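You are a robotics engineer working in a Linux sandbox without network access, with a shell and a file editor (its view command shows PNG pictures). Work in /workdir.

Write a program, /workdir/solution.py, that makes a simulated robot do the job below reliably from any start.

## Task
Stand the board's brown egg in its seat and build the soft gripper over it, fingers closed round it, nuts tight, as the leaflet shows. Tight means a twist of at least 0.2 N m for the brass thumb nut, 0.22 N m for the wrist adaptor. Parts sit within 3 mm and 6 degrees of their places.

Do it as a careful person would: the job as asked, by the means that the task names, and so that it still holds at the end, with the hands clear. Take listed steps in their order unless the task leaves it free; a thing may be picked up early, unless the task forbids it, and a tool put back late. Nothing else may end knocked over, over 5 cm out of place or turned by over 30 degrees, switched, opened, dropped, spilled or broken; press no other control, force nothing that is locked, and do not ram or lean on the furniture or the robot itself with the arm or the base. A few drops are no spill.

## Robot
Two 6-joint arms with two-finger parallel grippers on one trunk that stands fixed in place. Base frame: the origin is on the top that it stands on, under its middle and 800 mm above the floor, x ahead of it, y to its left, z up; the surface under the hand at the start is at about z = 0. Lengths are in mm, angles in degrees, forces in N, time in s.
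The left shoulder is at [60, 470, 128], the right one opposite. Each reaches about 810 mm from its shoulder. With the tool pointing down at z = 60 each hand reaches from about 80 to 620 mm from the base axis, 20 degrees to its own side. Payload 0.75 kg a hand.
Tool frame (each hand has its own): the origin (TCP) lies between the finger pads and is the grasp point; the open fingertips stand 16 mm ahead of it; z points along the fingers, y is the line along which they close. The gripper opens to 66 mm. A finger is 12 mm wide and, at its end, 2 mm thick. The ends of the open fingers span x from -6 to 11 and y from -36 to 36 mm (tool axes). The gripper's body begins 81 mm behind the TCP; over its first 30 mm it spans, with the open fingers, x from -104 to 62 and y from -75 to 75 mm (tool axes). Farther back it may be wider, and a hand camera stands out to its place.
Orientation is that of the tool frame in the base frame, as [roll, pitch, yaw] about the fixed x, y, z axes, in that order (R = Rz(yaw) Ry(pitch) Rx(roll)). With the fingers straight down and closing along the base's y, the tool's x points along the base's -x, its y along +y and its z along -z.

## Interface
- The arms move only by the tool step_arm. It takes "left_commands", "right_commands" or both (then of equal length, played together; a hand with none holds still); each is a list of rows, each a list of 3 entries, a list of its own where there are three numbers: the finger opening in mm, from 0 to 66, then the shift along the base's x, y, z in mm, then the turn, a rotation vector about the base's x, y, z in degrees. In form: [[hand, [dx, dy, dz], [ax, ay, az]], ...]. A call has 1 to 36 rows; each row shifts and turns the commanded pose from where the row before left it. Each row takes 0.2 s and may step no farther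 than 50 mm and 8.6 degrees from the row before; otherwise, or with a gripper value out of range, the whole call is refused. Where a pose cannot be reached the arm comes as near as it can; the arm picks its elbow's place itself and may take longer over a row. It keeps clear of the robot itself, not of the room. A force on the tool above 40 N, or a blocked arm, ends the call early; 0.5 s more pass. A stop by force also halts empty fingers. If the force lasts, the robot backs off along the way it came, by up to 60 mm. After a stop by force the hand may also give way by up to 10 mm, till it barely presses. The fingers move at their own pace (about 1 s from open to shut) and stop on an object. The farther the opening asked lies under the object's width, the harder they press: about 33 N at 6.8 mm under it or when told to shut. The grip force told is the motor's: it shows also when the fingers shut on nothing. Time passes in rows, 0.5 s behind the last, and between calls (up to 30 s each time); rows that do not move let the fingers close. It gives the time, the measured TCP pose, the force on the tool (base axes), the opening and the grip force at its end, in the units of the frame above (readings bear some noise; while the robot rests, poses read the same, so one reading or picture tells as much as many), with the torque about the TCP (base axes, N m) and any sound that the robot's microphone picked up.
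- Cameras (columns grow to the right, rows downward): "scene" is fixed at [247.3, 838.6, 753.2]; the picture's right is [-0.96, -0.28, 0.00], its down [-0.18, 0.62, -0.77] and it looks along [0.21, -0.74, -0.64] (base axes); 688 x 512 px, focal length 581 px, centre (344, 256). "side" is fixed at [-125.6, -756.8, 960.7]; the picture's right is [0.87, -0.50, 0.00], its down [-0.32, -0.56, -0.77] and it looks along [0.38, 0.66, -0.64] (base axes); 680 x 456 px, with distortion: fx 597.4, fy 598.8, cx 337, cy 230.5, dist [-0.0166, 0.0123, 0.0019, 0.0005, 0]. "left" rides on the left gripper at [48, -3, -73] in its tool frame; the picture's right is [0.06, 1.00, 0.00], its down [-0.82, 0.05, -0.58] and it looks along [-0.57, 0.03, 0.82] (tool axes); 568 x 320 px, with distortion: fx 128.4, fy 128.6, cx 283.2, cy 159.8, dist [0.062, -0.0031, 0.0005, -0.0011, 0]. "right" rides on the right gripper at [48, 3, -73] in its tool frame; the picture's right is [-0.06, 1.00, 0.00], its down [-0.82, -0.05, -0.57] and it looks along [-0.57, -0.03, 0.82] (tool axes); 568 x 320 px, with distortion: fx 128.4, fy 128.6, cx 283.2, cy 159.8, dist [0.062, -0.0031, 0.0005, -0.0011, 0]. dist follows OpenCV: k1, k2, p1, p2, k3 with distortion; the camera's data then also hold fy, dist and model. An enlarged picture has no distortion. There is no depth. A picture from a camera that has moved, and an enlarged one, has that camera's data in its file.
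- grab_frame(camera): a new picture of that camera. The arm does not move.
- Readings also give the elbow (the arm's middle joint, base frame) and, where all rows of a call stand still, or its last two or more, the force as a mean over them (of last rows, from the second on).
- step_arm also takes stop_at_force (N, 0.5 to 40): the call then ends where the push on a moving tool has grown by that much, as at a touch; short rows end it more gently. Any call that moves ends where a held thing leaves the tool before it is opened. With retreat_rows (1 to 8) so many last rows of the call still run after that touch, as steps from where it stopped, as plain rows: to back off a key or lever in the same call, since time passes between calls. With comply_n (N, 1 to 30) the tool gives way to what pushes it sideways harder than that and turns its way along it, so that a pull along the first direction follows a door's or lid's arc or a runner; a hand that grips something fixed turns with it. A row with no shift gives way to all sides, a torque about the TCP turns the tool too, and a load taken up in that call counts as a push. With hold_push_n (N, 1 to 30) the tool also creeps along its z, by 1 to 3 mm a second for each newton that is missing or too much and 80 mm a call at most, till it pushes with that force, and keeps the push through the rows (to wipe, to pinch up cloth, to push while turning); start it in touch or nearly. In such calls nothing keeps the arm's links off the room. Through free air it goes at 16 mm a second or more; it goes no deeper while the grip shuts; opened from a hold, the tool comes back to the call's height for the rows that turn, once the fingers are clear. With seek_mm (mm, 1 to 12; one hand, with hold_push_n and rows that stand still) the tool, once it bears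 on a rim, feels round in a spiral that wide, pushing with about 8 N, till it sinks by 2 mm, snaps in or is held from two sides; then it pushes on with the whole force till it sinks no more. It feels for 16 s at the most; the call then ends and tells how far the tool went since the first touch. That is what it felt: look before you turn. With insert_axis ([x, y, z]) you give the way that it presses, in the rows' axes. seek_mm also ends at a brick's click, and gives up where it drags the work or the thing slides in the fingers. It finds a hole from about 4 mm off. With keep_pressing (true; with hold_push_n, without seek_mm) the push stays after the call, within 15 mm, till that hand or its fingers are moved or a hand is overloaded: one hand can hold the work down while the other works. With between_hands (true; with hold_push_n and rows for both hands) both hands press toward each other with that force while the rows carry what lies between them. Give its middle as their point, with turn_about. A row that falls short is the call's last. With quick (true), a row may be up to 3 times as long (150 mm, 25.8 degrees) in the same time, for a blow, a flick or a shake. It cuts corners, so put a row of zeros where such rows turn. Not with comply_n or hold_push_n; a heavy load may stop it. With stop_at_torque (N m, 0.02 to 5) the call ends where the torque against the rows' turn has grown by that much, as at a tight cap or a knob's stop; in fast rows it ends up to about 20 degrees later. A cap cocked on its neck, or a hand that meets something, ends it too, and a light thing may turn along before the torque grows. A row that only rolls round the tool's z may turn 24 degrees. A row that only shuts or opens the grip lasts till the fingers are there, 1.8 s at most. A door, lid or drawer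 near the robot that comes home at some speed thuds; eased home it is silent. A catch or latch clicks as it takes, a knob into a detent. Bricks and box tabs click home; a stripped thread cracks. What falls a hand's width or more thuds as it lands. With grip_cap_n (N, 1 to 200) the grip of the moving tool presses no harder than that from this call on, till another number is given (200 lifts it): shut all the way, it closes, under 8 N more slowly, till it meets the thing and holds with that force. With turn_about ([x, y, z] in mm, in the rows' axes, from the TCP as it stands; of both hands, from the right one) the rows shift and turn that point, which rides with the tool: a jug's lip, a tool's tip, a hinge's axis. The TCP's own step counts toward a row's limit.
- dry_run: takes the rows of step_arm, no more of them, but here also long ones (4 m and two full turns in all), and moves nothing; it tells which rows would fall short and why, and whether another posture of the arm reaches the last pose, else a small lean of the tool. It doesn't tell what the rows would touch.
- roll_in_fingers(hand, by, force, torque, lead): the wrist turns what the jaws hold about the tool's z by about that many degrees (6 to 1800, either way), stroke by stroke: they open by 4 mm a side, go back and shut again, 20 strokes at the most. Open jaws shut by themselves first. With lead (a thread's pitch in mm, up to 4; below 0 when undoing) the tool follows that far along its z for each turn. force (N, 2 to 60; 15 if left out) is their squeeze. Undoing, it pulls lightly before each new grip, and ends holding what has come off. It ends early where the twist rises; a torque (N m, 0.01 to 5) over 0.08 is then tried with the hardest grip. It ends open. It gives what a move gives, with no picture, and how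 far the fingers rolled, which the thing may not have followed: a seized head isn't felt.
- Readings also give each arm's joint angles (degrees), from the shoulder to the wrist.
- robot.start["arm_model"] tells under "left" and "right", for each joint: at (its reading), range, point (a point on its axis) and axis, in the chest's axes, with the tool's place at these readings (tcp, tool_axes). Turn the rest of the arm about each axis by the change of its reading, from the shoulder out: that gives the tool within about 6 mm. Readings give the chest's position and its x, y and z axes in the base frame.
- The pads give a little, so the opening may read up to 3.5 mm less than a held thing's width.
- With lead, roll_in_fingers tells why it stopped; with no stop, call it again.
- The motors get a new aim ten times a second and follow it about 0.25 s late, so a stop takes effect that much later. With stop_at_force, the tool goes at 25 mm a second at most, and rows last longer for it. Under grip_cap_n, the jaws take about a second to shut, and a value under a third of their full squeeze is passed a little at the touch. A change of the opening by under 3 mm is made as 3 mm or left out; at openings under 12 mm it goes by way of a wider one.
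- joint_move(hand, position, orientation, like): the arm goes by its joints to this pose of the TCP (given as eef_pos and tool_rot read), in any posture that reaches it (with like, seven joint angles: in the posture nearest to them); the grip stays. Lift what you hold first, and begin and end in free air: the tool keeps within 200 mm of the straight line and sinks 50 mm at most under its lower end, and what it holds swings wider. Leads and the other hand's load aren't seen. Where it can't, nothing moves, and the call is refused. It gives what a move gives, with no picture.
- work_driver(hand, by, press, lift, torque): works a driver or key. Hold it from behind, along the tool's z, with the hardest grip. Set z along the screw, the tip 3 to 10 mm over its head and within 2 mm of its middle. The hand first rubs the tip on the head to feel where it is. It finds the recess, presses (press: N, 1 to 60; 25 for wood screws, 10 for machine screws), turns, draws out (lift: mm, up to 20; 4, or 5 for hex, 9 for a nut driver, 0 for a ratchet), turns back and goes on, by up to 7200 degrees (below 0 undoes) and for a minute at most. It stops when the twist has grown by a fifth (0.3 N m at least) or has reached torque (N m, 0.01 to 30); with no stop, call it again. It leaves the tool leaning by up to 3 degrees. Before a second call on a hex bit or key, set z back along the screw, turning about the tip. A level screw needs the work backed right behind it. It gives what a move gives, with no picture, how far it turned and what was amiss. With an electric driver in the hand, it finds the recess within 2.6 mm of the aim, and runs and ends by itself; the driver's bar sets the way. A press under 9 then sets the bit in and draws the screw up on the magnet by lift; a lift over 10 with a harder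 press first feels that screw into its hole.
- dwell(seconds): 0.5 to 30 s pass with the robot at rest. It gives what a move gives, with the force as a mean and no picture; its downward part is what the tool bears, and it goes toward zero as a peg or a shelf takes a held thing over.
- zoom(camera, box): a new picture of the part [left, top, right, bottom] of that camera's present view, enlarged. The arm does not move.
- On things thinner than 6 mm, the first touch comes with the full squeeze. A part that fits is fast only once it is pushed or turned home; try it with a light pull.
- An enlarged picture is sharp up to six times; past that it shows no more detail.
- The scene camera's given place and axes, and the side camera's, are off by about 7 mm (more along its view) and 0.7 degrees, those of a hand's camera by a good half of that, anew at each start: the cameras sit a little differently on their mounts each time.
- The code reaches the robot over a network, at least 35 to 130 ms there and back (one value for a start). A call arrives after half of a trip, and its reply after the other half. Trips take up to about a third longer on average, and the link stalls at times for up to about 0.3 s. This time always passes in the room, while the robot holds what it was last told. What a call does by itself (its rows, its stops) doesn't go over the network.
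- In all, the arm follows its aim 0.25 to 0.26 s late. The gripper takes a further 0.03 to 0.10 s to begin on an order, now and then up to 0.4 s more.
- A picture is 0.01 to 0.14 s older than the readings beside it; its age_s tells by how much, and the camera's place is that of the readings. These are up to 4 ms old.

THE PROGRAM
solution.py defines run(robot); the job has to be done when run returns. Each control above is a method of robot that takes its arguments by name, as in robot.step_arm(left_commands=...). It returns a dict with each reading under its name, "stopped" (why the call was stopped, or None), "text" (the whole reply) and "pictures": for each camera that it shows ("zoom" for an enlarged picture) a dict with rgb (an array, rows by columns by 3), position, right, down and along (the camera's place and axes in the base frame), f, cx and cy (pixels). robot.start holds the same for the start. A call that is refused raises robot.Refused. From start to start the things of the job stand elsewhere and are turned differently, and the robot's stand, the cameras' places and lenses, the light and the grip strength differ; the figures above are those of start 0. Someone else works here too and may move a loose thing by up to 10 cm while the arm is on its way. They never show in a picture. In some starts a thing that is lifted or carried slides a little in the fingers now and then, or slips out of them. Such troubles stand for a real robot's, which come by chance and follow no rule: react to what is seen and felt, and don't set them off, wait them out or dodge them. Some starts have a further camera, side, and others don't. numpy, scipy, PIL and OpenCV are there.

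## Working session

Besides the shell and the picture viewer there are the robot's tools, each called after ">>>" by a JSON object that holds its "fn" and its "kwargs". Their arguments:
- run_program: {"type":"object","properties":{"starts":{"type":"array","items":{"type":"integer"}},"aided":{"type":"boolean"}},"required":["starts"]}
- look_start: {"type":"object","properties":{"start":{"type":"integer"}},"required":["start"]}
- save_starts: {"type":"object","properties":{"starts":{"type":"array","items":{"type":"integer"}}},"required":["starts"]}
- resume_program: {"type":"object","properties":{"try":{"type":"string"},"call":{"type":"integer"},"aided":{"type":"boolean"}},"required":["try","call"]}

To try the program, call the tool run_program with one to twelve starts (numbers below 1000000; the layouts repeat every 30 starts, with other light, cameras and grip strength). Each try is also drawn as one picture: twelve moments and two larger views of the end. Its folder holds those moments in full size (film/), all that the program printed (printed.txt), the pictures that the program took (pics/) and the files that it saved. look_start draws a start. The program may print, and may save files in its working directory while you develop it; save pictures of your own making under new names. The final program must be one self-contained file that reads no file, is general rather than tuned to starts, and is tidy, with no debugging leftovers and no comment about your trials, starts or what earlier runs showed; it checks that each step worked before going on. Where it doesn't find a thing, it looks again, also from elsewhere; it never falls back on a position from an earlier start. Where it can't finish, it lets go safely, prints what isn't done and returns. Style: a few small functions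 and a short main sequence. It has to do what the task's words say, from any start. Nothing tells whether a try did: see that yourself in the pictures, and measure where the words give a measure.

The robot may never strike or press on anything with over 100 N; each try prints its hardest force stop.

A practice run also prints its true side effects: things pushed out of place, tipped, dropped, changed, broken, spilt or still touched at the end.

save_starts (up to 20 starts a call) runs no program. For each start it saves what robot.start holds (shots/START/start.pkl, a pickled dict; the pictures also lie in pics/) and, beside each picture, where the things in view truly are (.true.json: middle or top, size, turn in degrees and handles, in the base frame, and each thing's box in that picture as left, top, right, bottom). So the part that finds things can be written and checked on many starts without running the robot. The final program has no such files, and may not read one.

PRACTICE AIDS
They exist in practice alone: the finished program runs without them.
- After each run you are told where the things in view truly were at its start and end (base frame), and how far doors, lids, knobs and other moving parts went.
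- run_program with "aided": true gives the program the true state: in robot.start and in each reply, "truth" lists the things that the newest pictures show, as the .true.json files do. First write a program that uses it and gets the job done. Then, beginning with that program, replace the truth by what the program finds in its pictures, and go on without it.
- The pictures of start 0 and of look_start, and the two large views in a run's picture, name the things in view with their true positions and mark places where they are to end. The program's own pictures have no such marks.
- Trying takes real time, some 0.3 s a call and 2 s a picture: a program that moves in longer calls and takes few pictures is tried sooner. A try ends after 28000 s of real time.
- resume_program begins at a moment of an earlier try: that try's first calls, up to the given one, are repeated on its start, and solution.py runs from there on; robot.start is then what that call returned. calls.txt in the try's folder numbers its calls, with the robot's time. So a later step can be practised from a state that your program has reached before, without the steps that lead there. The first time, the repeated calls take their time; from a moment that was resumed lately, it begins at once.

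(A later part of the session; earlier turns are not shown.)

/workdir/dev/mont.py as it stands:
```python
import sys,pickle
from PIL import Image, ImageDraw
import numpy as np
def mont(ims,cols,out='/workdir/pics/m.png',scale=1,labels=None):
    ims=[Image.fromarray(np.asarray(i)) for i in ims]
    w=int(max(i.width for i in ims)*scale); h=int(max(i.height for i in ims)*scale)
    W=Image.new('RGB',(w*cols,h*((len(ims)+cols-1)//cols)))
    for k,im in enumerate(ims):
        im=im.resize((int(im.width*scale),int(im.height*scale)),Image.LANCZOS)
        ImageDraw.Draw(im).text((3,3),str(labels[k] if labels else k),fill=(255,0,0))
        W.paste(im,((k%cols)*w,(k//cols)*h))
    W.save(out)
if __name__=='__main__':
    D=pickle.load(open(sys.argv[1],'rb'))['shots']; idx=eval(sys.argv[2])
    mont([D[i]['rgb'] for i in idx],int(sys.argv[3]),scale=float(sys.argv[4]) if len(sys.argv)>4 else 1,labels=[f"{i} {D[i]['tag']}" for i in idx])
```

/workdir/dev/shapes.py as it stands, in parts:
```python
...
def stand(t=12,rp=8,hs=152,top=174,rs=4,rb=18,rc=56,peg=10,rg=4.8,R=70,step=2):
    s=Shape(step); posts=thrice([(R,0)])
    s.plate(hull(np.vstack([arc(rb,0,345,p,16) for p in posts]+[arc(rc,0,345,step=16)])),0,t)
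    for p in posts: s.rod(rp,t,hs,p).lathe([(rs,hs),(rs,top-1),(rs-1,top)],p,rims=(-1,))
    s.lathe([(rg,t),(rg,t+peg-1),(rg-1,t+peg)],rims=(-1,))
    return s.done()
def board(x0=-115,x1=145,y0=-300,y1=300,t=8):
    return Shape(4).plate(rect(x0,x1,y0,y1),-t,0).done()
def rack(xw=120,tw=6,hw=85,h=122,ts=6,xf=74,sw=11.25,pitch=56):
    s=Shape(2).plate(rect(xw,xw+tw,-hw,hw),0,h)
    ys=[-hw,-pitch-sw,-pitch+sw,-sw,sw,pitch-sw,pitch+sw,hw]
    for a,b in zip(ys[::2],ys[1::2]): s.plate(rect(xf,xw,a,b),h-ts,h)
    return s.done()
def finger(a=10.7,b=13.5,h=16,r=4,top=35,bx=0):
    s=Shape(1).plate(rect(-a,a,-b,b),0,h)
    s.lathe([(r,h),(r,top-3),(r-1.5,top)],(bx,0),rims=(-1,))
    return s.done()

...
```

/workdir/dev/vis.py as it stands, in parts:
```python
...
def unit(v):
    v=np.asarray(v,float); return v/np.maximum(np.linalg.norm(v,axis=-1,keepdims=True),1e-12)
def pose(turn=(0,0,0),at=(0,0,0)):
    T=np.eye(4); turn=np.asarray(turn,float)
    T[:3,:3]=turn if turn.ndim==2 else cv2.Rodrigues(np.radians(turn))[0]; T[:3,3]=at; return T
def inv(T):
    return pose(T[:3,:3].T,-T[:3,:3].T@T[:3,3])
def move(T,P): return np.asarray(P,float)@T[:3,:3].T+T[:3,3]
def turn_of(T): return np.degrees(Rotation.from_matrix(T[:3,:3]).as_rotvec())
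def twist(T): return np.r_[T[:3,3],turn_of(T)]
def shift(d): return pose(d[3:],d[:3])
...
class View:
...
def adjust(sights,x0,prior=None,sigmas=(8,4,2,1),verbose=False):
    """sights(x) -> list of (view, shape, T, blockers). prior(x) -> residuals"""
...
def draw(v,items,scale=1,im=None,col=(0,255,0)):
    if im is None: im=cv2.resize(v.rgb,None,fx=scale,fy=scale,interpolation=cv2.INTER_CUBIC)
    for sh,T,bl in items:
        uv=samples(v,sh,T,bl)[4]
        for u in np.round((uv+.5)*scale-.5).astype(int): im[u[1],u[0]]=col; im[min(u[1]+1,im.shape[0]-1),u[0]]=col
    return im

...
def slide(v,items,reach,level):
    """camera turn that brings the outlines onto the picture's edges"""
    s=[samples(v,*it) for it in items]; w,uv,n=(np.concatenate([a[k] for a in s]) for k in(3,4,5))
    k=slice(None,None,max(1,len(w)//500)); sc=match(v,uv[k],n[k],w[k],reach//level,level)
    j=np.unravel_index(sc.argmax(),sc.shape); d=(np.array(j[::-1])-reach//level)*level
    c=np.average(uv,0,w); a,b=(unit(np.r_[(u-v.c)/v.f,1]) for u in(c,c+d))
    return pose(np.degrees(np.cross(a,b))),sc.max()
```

```bash
cd /workdir; cat dev/t1.py; python3 - <<'E'
import pickle,numpy as np
D=pickle.load(open('runs/005_start0/shots.pkl','rb'))
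print(D['start'].keys())
for i,s in enumerate(D['shots']):
    h=s['cam']
    if h in('left','right'): print(i,h,s['tag'],s['rgb'].shape,s['st'][h+'_eef_pos'],s['st'][h+'_tool_rot'],s['st'][h+'_joint angles'])
    else: print(i,h)
import json
print(json.dumps(D['start']['arm_model'])[:2500])
E
```

```text
from shapes import *
import pickle
from mont import mont
D=pickle.load(open('../runs/006_start0/shots.pkl','rb'))['shots']
ims=[]
for i in(2,3,11,16,17,25):
    v=View(D[i]); W=inv(v.T)@pose(at=(360,100,23))
    ims.append(draw(v,[(stand(),W,()),(board(),W,()),(rack(),W@pose(at=(0,-200,0)),())]))
mont(ims,3,scale=.9)
dict_keys(['stopped', 'text', 'time', 'left_eef_pos', 'left_tool_rot', 'left_wrist_force', 'left_wrist_torque', 'left_grip_width', 'left_grip_force', 'left_joint angles', 'left_elbow', 'right_eef_pos', 'right_tool_rot', 'right_wrist_force', 'right_wrist_torque', 'right_grip_width', 'right_grip_force', 'right_joint angles', 'right_elbow', 'chest position', 'chest axes', 'pictures', 'arm_model'])
0 left full (320, 568, 3) [315.5, 162.8, 297.9] [179.9, -0.1, 179.9] [50.2, 10.3, 0.0, 63.2, 0.0, 106.6, 50.1]
1 left full (320, 568, 3) [319.6, 166.1, 302.3] [179.8, 1.6, -119.9] [50.2, 11.1, 0.0, 61.2, -1.5, 108.3, 109.8]
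2 left full (320, 568, 3) [314.6, 161.2, 300.8] [-178.5, -2.0, 120.2] [49.9, 12.4, 0.0, 59.7, 1.2, 110.2, -9.5]
3 left full (320, 568, 3) [318.7, 158.6, 296.5] [-178.7, 0.6, 69.7] [49.7, 12.1, 0.0, 61.0, 1.2, 107.8, -60.3]
4 left full (320, 568, 3) [255.5, 245.4, 305.1] [178.6, -0.6, 130.0] [49.9, -9.7, 0.0, 86.0, -1.4, 104.3, -0.5]
5 left full (320, 568, 3) [250.7, 240.6, 300.0] [180.0, 30.3, 130.4] [50.5, -29.8, 0.0, 109.3, -0.5, 70.2, 0.9]
6 left full (320, 568, 3) [250.2, 238.7, 300.2] [-179.9, -19.9, 129.8] [50.4, 2.9, 0.0, 75.0, 0.2, 122.1, 0.3]
7 left full (320, 568, 3) [383.7, 87.3, 274.4] [-179.9, 14.3, 129.7] [49.7, 21.1, 0.0, 53.2, 0.2, 91.5, -0.6]
8 left full (320, 568, 3) [424.8, 40.8, 273.1] [-179.9, 39.2, 130.4] [49.6, 15.7, 0.0, 69.2, 0.1, 56.0, -0.1]
9 left full (320, 568, 3) [363.3, 100.5, 268.8] [-163.4, 8.2, -159.0] [51.7, 11.7, 0.0, 68.9, -2.6, 81.1, 71.4]
10 left full (320, 568, 3) [464.9, 277.4, 263.4] [-176.5, -0.3, 120.4] [24.2, 21.8, 0.0, 53.1, 2.8, 107.4, -34.6]
11 left full (320, 568, 3) [473.1, 283.3, 143.5] [179.9, 0.1, 120.4] [24.3, 19.5, 0.0, 79.6, 0.0, 80.7, -35.3]
12 left full (320, 568, 3) [373.9, 323.9, 152.8] [179.6, 0.1, 119.9] [25.1, -0.8, 0.0, 105.6, -0.3, 75.0, -35.0]
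13 left full (320, 568, 3) [290.9, 361.0, 156.1] [179.4, 0.1, 149.3] [25.8, -17.8, 0.0, 122.5, -0.7, 75.3, -4.8]
14 left full (320, 568, 3) [280.0, 368.8, 294.7] [-180.0, 0.0, 150.5] [24.8, -20.7, 0.0, 98.3, 0.0, 102.6, -4.8]
15 left full (320, 568, 3) [182.5, 138.7, 302.4] [178.8, 0.6, 179.9] [70.2, 1.3, 0.0, 74.2, -1.0, 105.5, 69.8]
16 left full (320, 568, 3) [209.3, 50.1, 197.1] [179.8, 0.0, 179.7] [70.4, 17.4, 0.0, 72.6, 0.0, 90.3, 70.1]
17 left full (320, 568, 3) [215.4, 44.4, 127.2] [-161.4, 6.3, -178.9] [69.8, 8.6, 0.0, 101.0, 0.5, 50.9, 69.6]
18 left full (320, 568, 3) [185.3, 140.9, 132.6] [-179.5, 1.1, -160.0] [69.7, 1.2, 0.0, 107.2, -1.1, 71.2, 90.1]
19 left full (320, 568, 3) [179.0, 137.7, 296.4] [-171.4, -3.1, -139.9] [70.4, -6.1, 0.0, 84.4, -0.1, 92.6, 110.6]
20 left full (320, 568, 3) [311.5, 165.2, 306.5] [-179.0, -1.6, 179.8] [49.5, 10.1, 0.0, 61.8, 2.0, 108.4, 49.9]
21 right full (320, 568, 3) [315.6, -163.2, 294.6] [-179.5, -0.1, 180.0] [50.3, 10.3, 0.0, 63.9, -0.2, 106.3, 50.2]
22 right full (320, 568, 3) [317.8, -164.4, 300.3] [-179.7, 1.1, 120.1] [50.3, 11.0, 0.0, 61.8, -0.9, 107.9, 109.9]
23 right full (320, 568, 3) [316.7, -162.4, 301.3] [178.7, -1.5, -120.2] [49.7, 12.2, 0.0, 60.0, 1.0, 109.6, -9.8]
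24 right full (320, 568, 3) [319.3, -159.6, 296.4] [178.5, 0.3, -69.8] [49.6, 12.2, 0.0, 60.9, 1.0, 108.1, -60.3]
25 right full (320, 568, 3) [255.8, -243.1, 305.8] [-178.4, -0.2, -130.0] [50.3, -9.5, 0.0, 85.7, -1.6, 104.0, -0.2]
26 right full (320, 568, 3) [249.6, -241.3, 300.1] [179.9, 30.0, -130.0] [50.4, -29.8, 0.0, 109.2, -0.1, 70.7, 0.3]
27 right full (320, 568, 3) [252.6, -240.3, 299.9] [-179.8, -19.9, -130.2] [50.1, 2.9, 0.0, 75.0, -0.1, 122.1, 0.2]
28 right full (320, 568, 3) [380.5, -87.8, 276.4] [179.9, 14.3, -130.1] [50.0, 20.5, 0.0, 53.6, 0.0, 91.6, 0.1]
29 right full (320, 568, 3) [423.9, -37.1, 269.5] [-179.8, 39.1, -130.0] [50.0, 16.1, 0.0, 69.1, -0.3, 55.7, 0.1]
30 right full (320, 568, 3) [367.6, -102.0, 271.4] [163.5, 8.5, 159.1] [51.2, 12.1, 0.0, 67.9, -2.7, 81.7, 70.8]
31 right full (320, 568, 3) [464.9, -282.5, 261.4] [176.8, -0.1, -120.9] [23.7, 20.7, 0.0, 55.2, 2.6, 106.0, -34.8]
32 right full (320, 568, 3) [469.7, -284.1, 142.1] [179.7, -0.4, -120.5] [24.4, 19.4, 0.0, 80.1, 0.1, 81.0, -35.2]
33 right full (320, 568, 3) [377.8, -322.2, 154.7] [-179.7, 0.1, -119.7] [25.1, -0.1, 0.0, 104.3, -0.2, 75.6, -35.2]
34 right full (320, 568, 3) [290.1, -362.6, 157.6] [-179.3, 0.3, -149.7] [25.6, -18.3, 0.0, 122.6, -0.7, 75.4, -4.6]
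35 right full (320, 568, 3) [280.5, -365.3, 294.9] [-179.7, 0.1, -150.0] [25.7, -20.5, 0.0, 98.0, -0.3, 102.4, -4.5]
36 right full (320, 568, 3) [184.2, -139.6, 301.8] [-178.8, 0.4, -180.0] [69.8, 1.2, 0.0, 74.4, -0.7, 105.4, 69.6]
37 right full (320, 568, 3) [211.8, -51.2, 199.3] [-179.8, 0.2, 179.8] [70.2, 17.2, 0.0, 72.4, -0.2, 90.5, 70.3]
38 right full (320, 568, 3) [212.0, -43.5, 123.5] [161.5, 6.3, 178.9] [70.3, 8.8, 0.0, 101.4, 0.2, 50.4, 70.2]
39 right full (320, 568, 3) [179.4, -140.0, 133.2] [179.2, 0.7, 160.8] [70.5, 0.7, 0.0, 107.6, -0.7, 70.9, 89.9]
40 right full (320, 568, 3) [179.9, -139.7, 299.7] [171.4, -3.0, 140.0] [70.1, -6.2, 0.0, 83.9, -0.2, 93.2, 110.3]
41 right full (320, 568, 3) [316.4, -165.6, 303.6] [179.1, -1.2, 179.7] [49.1, 10.3, 0.0, 62.1, 1.7, 107.7, 49.9]
42 scene
43 side
{"left": {"at": [50.26, 8.34, 0.0, 73.74, 0.06, 99.28, 50.06], "range": [[-175.0, 175.0], [-104.0, 70.0], [0.0, 0.0], [2.0, 178.0], [-175.0, 175.0], [-105.0, 126.0], [-175.0, 175.0]], "point": [[60.0, 470.0, -48.0], [60.0, 470.0, 0.0], [60.0, 470.0, 0.0], [125.5, 391.2, 288.2], [252.1, 238.9, 315.8], [315.4, 162.8, 329.6], [313.8, 164.6, 224.9]], "axis": [[0.0, 0.0, -1.0], [0.769, 0.6393, 0.0], [0.0, 0.0, 0.0], [0.769, 0.6393, 0.0], [-0.6332, 0.7616, -0.1378], [0.7691, 0.6392, -0.001], [0.0158, -0.0175, 0.9997]], "slides": [false, false, false, false, false, false, false], "tcp": [312.3, 166.3, 129.9], "tool_axes": [[-0.9999, 0.0027, 0.0151], [0.003, 0.9998, 0.0175], [-0.0151, 0.0175, -0.9997]]}, "right": {"at": [54.74, 36.37, 0.0, 29.51, 0.07, 115.38, 54.28], "range": [[-175.0, 175.0], [-104.0, 70.0], [0.0, 0.0], [2.0, 178.0], [-175.0, 175.0], [-105.0, 126.0], [-175.0, 175.0]], "point": [[60.0, -470.0, -48.0], [60.0, -470.0, 0.0], [60.0, -470.0, 0.0], [190.4, -285.6, 206.3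], [295.8, -136.5, 288.0], [348.5, -62.0, 328.9], [347.0, -63.8, 224.1]], "axis": [[0.0, 0.0, 1.0], [-0.8165, 0.5773, 0.0], [0.0, 0.0, 0.0], [-0.8165, 0.5773, 0.0], [0.5269, 0.7452, 0.4086], [-0.8168, 0.5769, 0.0012], [-0.0137, -0.0173, -0.9998]], "slides": [false, false, false, false, false, false, false], "tcp": [345.8, -65.5, 129.2], "tool_axes": [[-0.9999, -0.0077, 0.013], [-0.0079, 0.9998, -0.0172], [-0.0129, -0.0173, -0.9998]]}}
```

```bash
cd /workdir/dev; cat > kin.py <<'E'
from vis import *
JOINTS=[0,1,3,4,5,6]
def rpy(a): return Rotation.from_euler('xyz',a,degrees=True).as_matrix()
class Chain:
    def __init__(s,start,h):
        m=start['arm_model'][h]; C=pose(np.array(start['chest axes']).T,start['chest position'])
        s.at=np.array(m['at'])[JOINTS]; s.lim=np.array(m['range'])[JOINTS]
        s.pts=move(C,np.array(m['point'])[JOINTS]); s.ax=unit(np.array(m['axis'])[JOINTS]@C[:3,:3].T)
        s.T0=pose(rpy(start[h+'_tool_rot']),start[h+'_eef_pos'])
    def frames(s,q):
        M=np.eye(4); out=[]
        for p,a,d in zip(s.pts,s.ax,q-s.at):
            R=pose(a*d); R[:3,3]=p-R[:3,:3]@p; M=M@R; out.append(M)
        return out
    def fk(s,q): return s.frames(q)[-1]@s.T0
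    def jac(s,q):
        F=s.frames(q); T=F[-1]@s.T0
        A=np.array([f[:3,:3]@a for f,a in zip(F,s.ax)]); P=np.array([move(f,p) for f,p in zip(F,s.pts)])
        return T,np.vstack([np.radians(np.cross(A,T[:3,3]-P)).T,A.T]),P,A
    def ik(s,T,q):
        q=np.array(q,float)
        for _ in range(30):
            T0,J,_,_=s.jac(q); e=np.r_[T[:3,3]-T0[:3,3],turn_of(T@inv(T0))]
            if np.abs(e).max()<1e-4: break
            q+=np.linalg.solve(J.T@J+1e-6*np.eye(6),J.T@e)
        return q
def reading(st,h): return pose(rpy(st[h+'_tool_rot']),st[h+'_eef_pos']),np.array(st[h+'_joint angles'])[JOINTS]
E
cat > t4.py <<'E'
from shapes import *
from kin import *
import pickle,sys,json
from mont import mont
S0=pose(at=(360,100,23))
ST,BD,RK,FG=stand(),board(),rack(),finger()
RKT=pose(at=(0,-200,0))
def items(W):
    bl=[(ST,W),(RK,W@RKT)]
    return [(ST,W,bl[1:]),(BD,W,bl),(RK,W@RKT,bl[:1])]
def fit(v):
    W=inv(v.T)@S0
    best=None
    R,sc=slide(v,items(W),20,1)
    for W0 in(R@W,W):
        f=lambda x:[(v,*it) for it in items(shift(x)@W0)]
        x,s,info=adjust(f,np.zeros(6),lambda x:x/[20,20,20,6,6,6],sigmas=(6,4,3,2,1.3,1))
        if best is None or s>best[0]: best=(s,shift(x)@W0,info)
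    return best
if __name__=='__main__':
  out={}
  for s in(0,30,60,90):
    D=pickle.load(open(f'../runs/005_start{s}/shots.pkl','rb')); ims=[];lab=[]
    for i,p in enumerate(D['shots'][:42]):
        v=View(p); sc,W,info=fit(v); Tc=S0@inv(W)
        out[s,i]=(sc,Tc,v.T,info['H'],p['st'],p['cam'])
        ims.append(draw(v,items(W))[:200]); lab.append(f'{i} {sc:.2f}')
        print(s,i,round(sc,2),np.round(twist(inv(v.T)@Tc),1))
    if s==0: mont(ims[:21],3,labels=lab)
    out[s]=D['start']
  pickle.dump(out,open('fit005.pkl','wb'))
E
time python3 t4.py > /tmp/o.txt; head -42 /tmp/o.txt
```

```text
0 0 0.58 [-0.9 -0.3  2.   1.5 -1.4 -1.5]
0 1 0.79 [ 2.4  1.   2.2  2.5  0.2 -0.3]
0 2 0.76 [-4.   1.8  5.3 -0.6 -1.5 -1.1]
0 3 0.61 [-2.8  0.   8.5 -2.2 -0.3  0.3]
0 4 0.77 [-5.7 -3.1  4.3 -0.9 -1.4 -1.3]
0 5 0.78 [-6.9  4.   3.6 -0.3 -0.5 -2.2]
0 6 0.79 [-2.5  1.1  4.9 -0.3 -2.  -1.1]
0 7 0.79 [-2.8  0.8  4.5 -0.4 -1.2 -1.8]
0 8 0.73 [ 1.3  3.8  5.1 -0.1 -0.5 -3. ]
0 9 0.72 [-0.7  0.6  1.1  1.9 -0.4 -1.8]
0 10 0.62 [-4.3  2.7  5.9 -1.3 -0.6 -0.7]
0 11 0.44 [-18.3   6.8  -2.3  -0.3   3.6  -1.1]
0 12 0.58 [-3.1  1.3  4.8 -1.8 -0.  -2.2]
0 13 0.4 [ 15.3 -16.1  20.   -3.4  -5.2  -4.2]
0 14 0.46 [ 9.7 13.2 12.8  0.7 -3.3 -1.5]
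0 15 0.65 [-2.2  0.7  2.4  2.4 -0.9 -1.1]
0 16 0.65 [-2.   0.9  2.9  2.4 -0.4 -1.6]
0 17 0.6 [-1.7  0.5  3.4  1.3  0.4 -2.6]
0 18 0.56 [-0.9 -1.5  1.3  2.2  0.7 -1.9]
0 19 0.66 [ 1.1 -2.7  1.1  2.3  0.6 -0.7]
0 20 0.59 [-0.5 -0.3  2.   1.4 -1.5 -1.5]
0 21 0.61 [-1.9  4.   1.1 -0.1 -3.   0.2]
0 22 0.56 [-19.5 -42.1 -31.1 -10.7   2.1   2.1]
0 23 0.68 [-3.5  6.8 -3.6  2.7 -2.4  0.8]
0 24 0.61 [-4.9  5.  -4.9  3.3 -0.2  2.1]
0 25 0.58 [ 28.5 -53.6  25.6  -5.2  -7.3   1. ]
0 26 0.68 [-7.7  7.8  1.9  2.8 -1.5 -0.1]
0 27 0.67 [-3.4  6.3 -6.4  2.3 -2.9  1.1]
0 28 0.62 [-2.6  4.  -0.4  2.2 -2.3 -0. ]
0 29 0.65 [-6.1  1.9 -1.3  2.3 -1.3 -0.1]
0 30 0.68 [ 1.5  1.5  0.3 -1.2 -2.7 -0.5]
0 31 0.5 [-14.   -5.2  -1.2   0.5   1.    0.4]
0 32 0.38 [ 2.8  3.7 14.7  1.1  1.1  1.5]
0 33 0.51 [-5.6  4.1 -3.4  3.  -0.8  0.3]
0 34 0.36 [-23.7  23.1  14.3   3.8   2.7  -1.3]
0 35 0.42 [ 21.9 -20.5  -7.2  -0.5  -5.7   2.7]
0 36 0.56 [-13.2  19.9   4.6   1.2  -1.4   0.7]
0 37 0.54 [-10.7  -9.1  -2.8  -4.4  -1.    0.3]
0 38 0.58 [-3.7  3.   1.6 -0.4 -1.5 -1.1]
0 39 0.47 [ 5.9  1.7 -7.4 -2.2 -3.2 -0.3]
0 40 0.66 [ 1.5  1.6  2.2 -2.5 -1.4  0.9]
0 41 0.62 [-2.1  3.4  0.8 -0.2 -3.   0.2]
real	0m41.874s
user	0m55.853s
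sys	0m0.527s
```

View /workdir/pics/m.png

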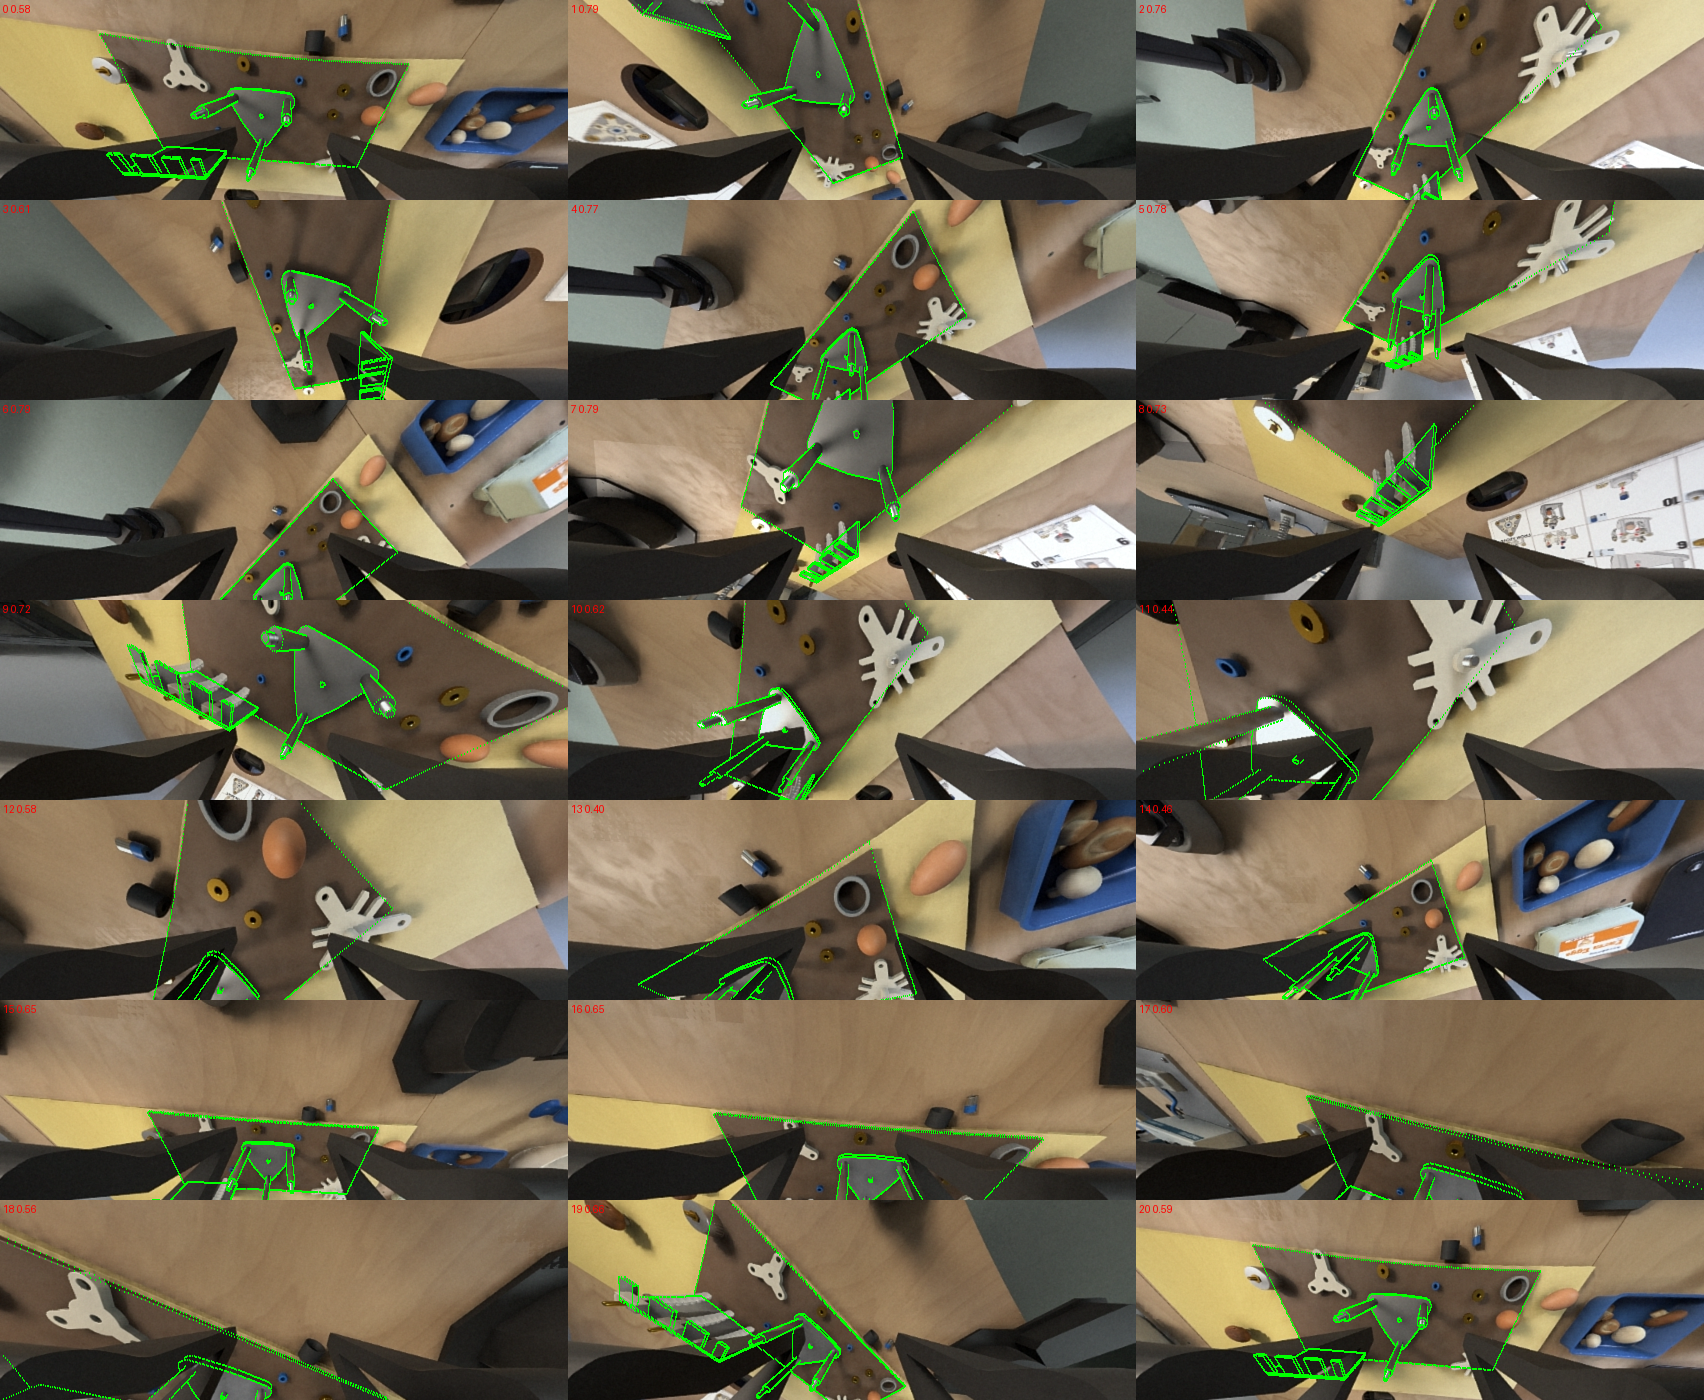

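```bash
cd /workdir/dev; python3 - <<'E'
import pickle,numpy as np
from mont import mont
for s in (0,1,22):
    D=pickle.load(open(f'../runs/006_start{s}/shots.pkl','rb'))['shots']
    print(s,[(i,p['cam'],p['tag'],p['box'] and [int(b) for b in p['box']],p['st'][p['cam']+'_grip_width']) for i,p in enumerate(D) if 'grip' in p['tag']])
D=pickle.load(open(f'../runs/006_start0/shots.pkl','rb'))['shots']
idx=[i for i,p in enumerate(D) if 'grip' in p['tag']][:8]
mont([(255*(D[i]['rgb']/255.)**.5).astype(np.uint8) for i in idx],2,scale=1.5,labels=idx)
E
```

```text
Traceback (most recent call last):
  File "<stdin>", line 5, in <module>
KeyError: 'scene_grip_width'
```

View /workdir/pics/m.png

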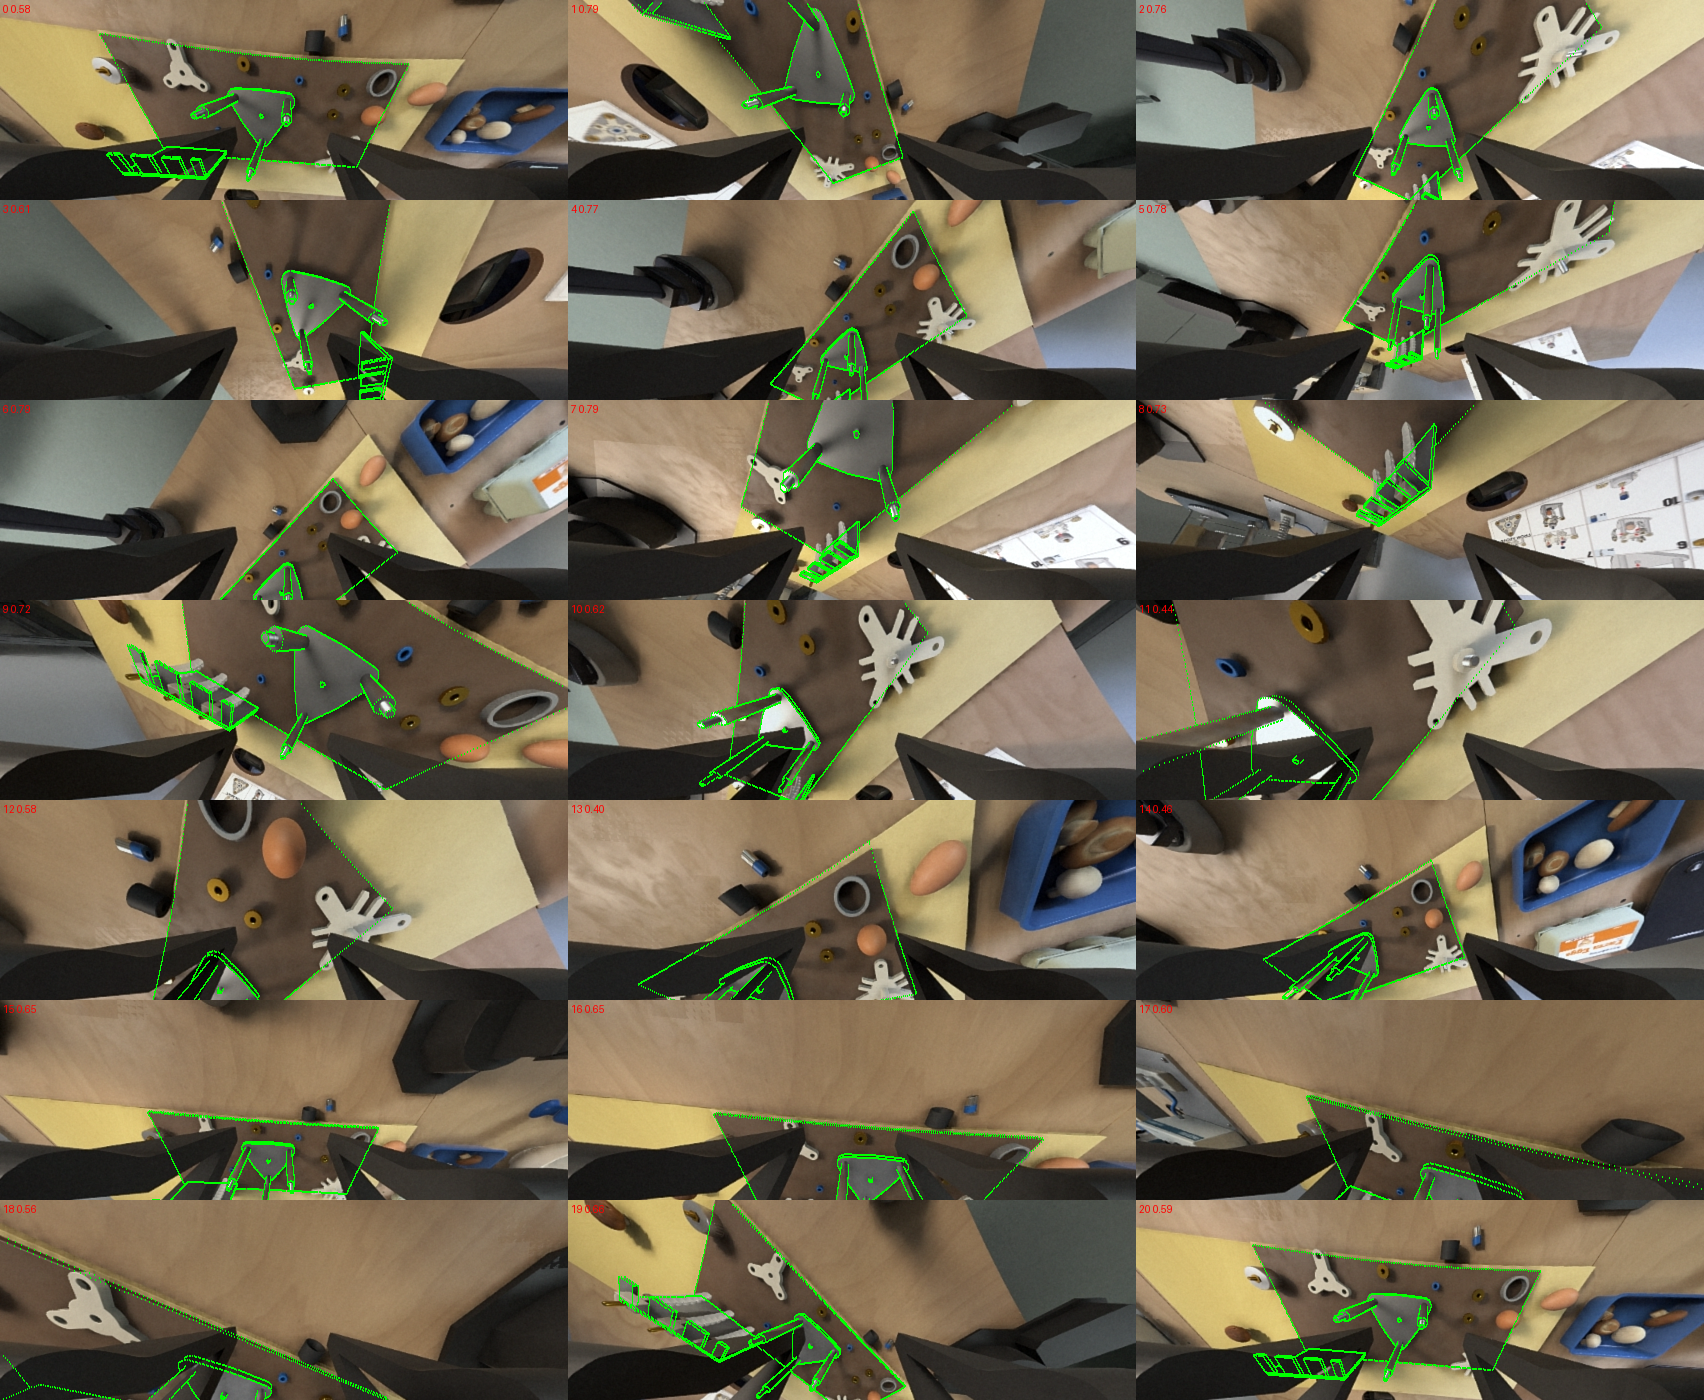

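```bash
cd /workdir/dev; rm ../pics/m.png; python3 - <<'E'
import pickle,numpy as np
from mont import mont
for s in (0,1,22):
    D=pickle.load(open(f'../runs/006_start{s}/shots.pkl','rb'))['shots']
    print(s,[(i,p['cam'],p['tag'],p['box'] and [int(b) for b in p['box']],p['st'].get(p['cam']+'_grip_width')) for i,p in enumerate(D) if 'grip' in p['tag'] and p['cam'] in('left','right')])
D=pickle.load(open(f'../runs/006_start0/shots.pkl','rb'))['shots']
idx=[i for i,p in enumerate(D) if 'grip' in p['tag'] and p['cam'] in('left','right')][:6]
mont([(255*(D[i]['rgb']/255.)**.5).astype(np.uint8) for i in idx],2,scale=1.4,labels=idx)
E
```

```text
0 [(32, 'left', 'gripper palm', [139, 25, 423, 185], 65.9), (37, 'left', 'grip66', [141, 76, 425, 236], 65.9), (38, 'left', 'grip40', [141, 76, 425, 236], 40.0), (39, 'left', 'grip20', [141, 76, 425, 236], 20.2), (40, 'left', 'grip0', [141, 76, 425, 236], 0.0), (56, 'right', 'grip66', [141, 74, 425, 234], 65.9), (57, 'right', 'grip40', [141, 74, 425, 234], 40.0), (58, 'right', 'grip20', [141, 74, 425, 234], 20.2), (59, 'right', 'grip0', [141, 74, 425, 234], 0.0)]
1 [(32, 'left', 'gripper palm', [142, 26, 426, 186], 65.9), (38, 'left', 'grip66', [142, 76, 426, 236], 65.9), (39, 'left', 'grip40', [142, 76, 426, 236], 40.0), (40, 'left', 'grip20', [142, 76, 426, 236], 20.0), (41, 'left', 'grip0', [142, 76, 426, 236], 0.0), (56, 'right', 'grip66', [141, 74, 425, 234], 65.9), (57, 'right', 'grip40', [141, 74, 425, 234], 40.0), (58, 'right', 'grip20', [141, 74, 425, 234], 20.0), (59, 'right', 'grip0', [141, 74, 425, 234], 0.0)]
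22 [(32, 'left', 'gripper palm', [140, 23, 424, 183], 66.0), (38, 'left', 'grip66', [140, 75, 424, 235], 66.0), (39, 'left', 'grip40', [140, 75, 424, 235], 39.9), (40, 'left', 'grip20', [140, 75, 424, 235], 20.1), (41, 'left', 'grip0', [140, 75, 424, 235], 0.0), (57, 'right', 'grip66', [140, 76, 424, 236], 66.0), (58, 'right', 'grip40', [140, 76, 424, 236], 39.9), (59, 'right', 'grip20', [140, 76, 424, 236], 20.1), (60, 'right', 'grip0', [140, 76, 424, 236], 0.0)]
```

View /workdir/pics/m.png

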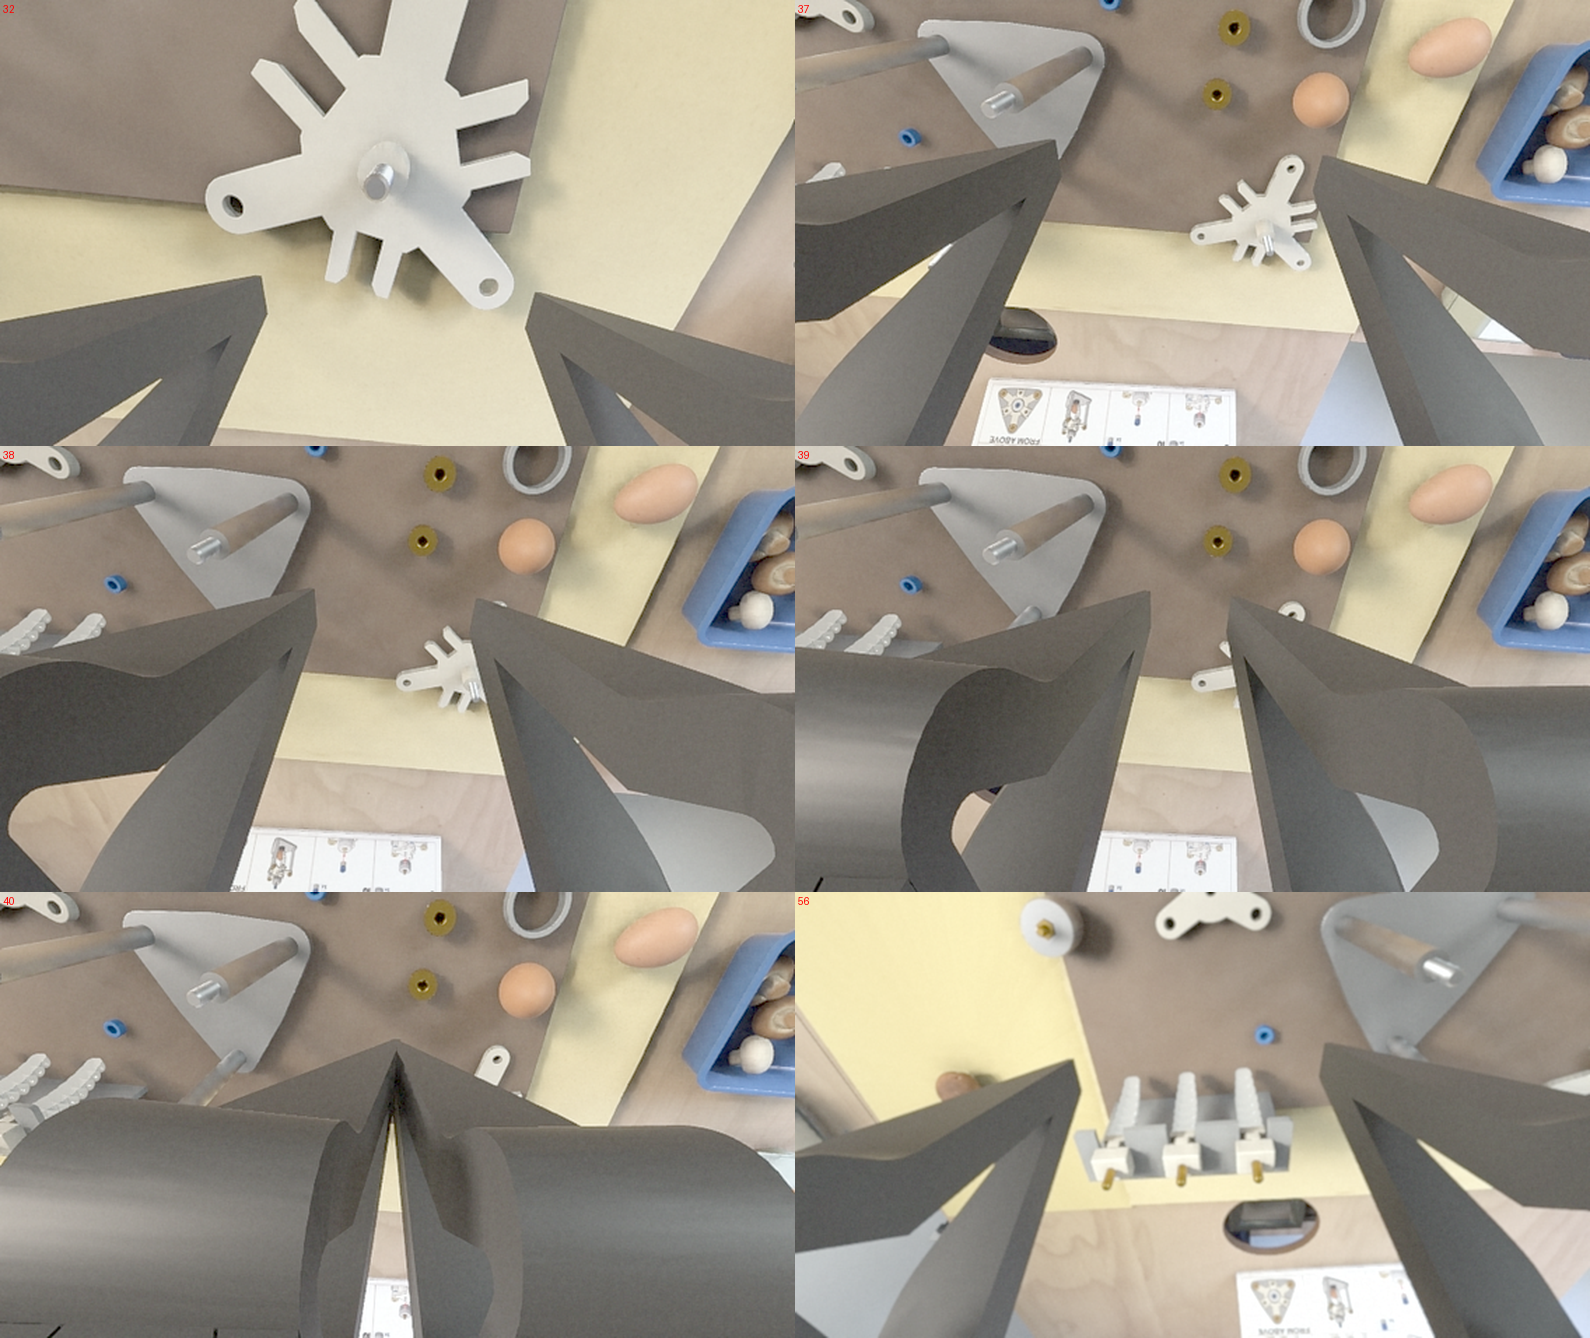

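```bash
cd /workdir/dev; cat > t5.py <<'E'
from kin import *
import pickle
from scipy.optimize import least_squares
D=pickle.load(open(f'../runs/006_start0/shots.pkl','rb'))['shots']
V={};w={}
for i in(37,38,39,40):
    v=View(D[i]); v.T=inv(reading(D[i]['st'],'left')[0])@v.T; V[i]=v; w[i]=D[i]['st']['left_grip_width']
off={37:(795,0),38:(0,446),39:(795,446),40:(0,892)}
def tri(obs):
    def f(x):
        r=[]
        for i,sg,u in obs:
            P=np.array([x[0],x[3]+sg*(x[1]+w[i]/2),x[2]]); r+=list(V[i].px(move(inv(V[i].T),P))-((np.array(u)-off[i])/1.4-.5))
        return np.r_[r,x[3]*.01]
    s=least_squares(f,[0,0,0,0.]); return np.round(s.x,1),np.round(np.abs(s.fun).max(),1)
print('A',tri([(37,-1,(1056,141)),(37,1,(1323,156)),(38,-1,(314,589)),(38,1,(477,599)),(39,-1,(1149,591)),(39,1,(1230,597))]))
print('B',tri([(37,-1,(1060,177)),(37,1,(1314,191)),(38,-1,(315,627)),(38,1,(470,635)),(39,-1,(1150,627)),(39,1,(1227,632))]))
print('cut',tri([(37,-1,(1025,199)),(37,1,(1347,215)),(38,-1,(292,648)),(38,1,(494,659)),(39,-1,(1132,652)),(39,1,(1242,657))]))
print('kink',tri([(38,-1,(162,767)),(39,-1,(1046,776)),(39,1,(1335,788)),(40,-1,(358,1232)),(40,1,(432,1234))]))
print('valley',tri([(38,-1,(160,677)),(39,-1,(1046,682)),(39,1,(1345,696)),(38,1,(650,697)),(40,-1,(358,1134)),(40,1,(440,1138))]))
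E
python3 t5.py
```

```text
A (array([12.8, -0. , 13. , -1. ]), np.float64(1.1))
B (array([ 3.4, -0.1, 12. , -1. ]), np.float64(1.2))
cut (array([ 6.5,  1.8, -4.9, -1.1]), np.float64(0.9))
kink (array([ 17.3,   4.1, -48.2,  -1.2]), np.float64(5.0))
valley (array([ 26.1,   4.3, -43.8,  -1. ]), np.float64(6.4))
```

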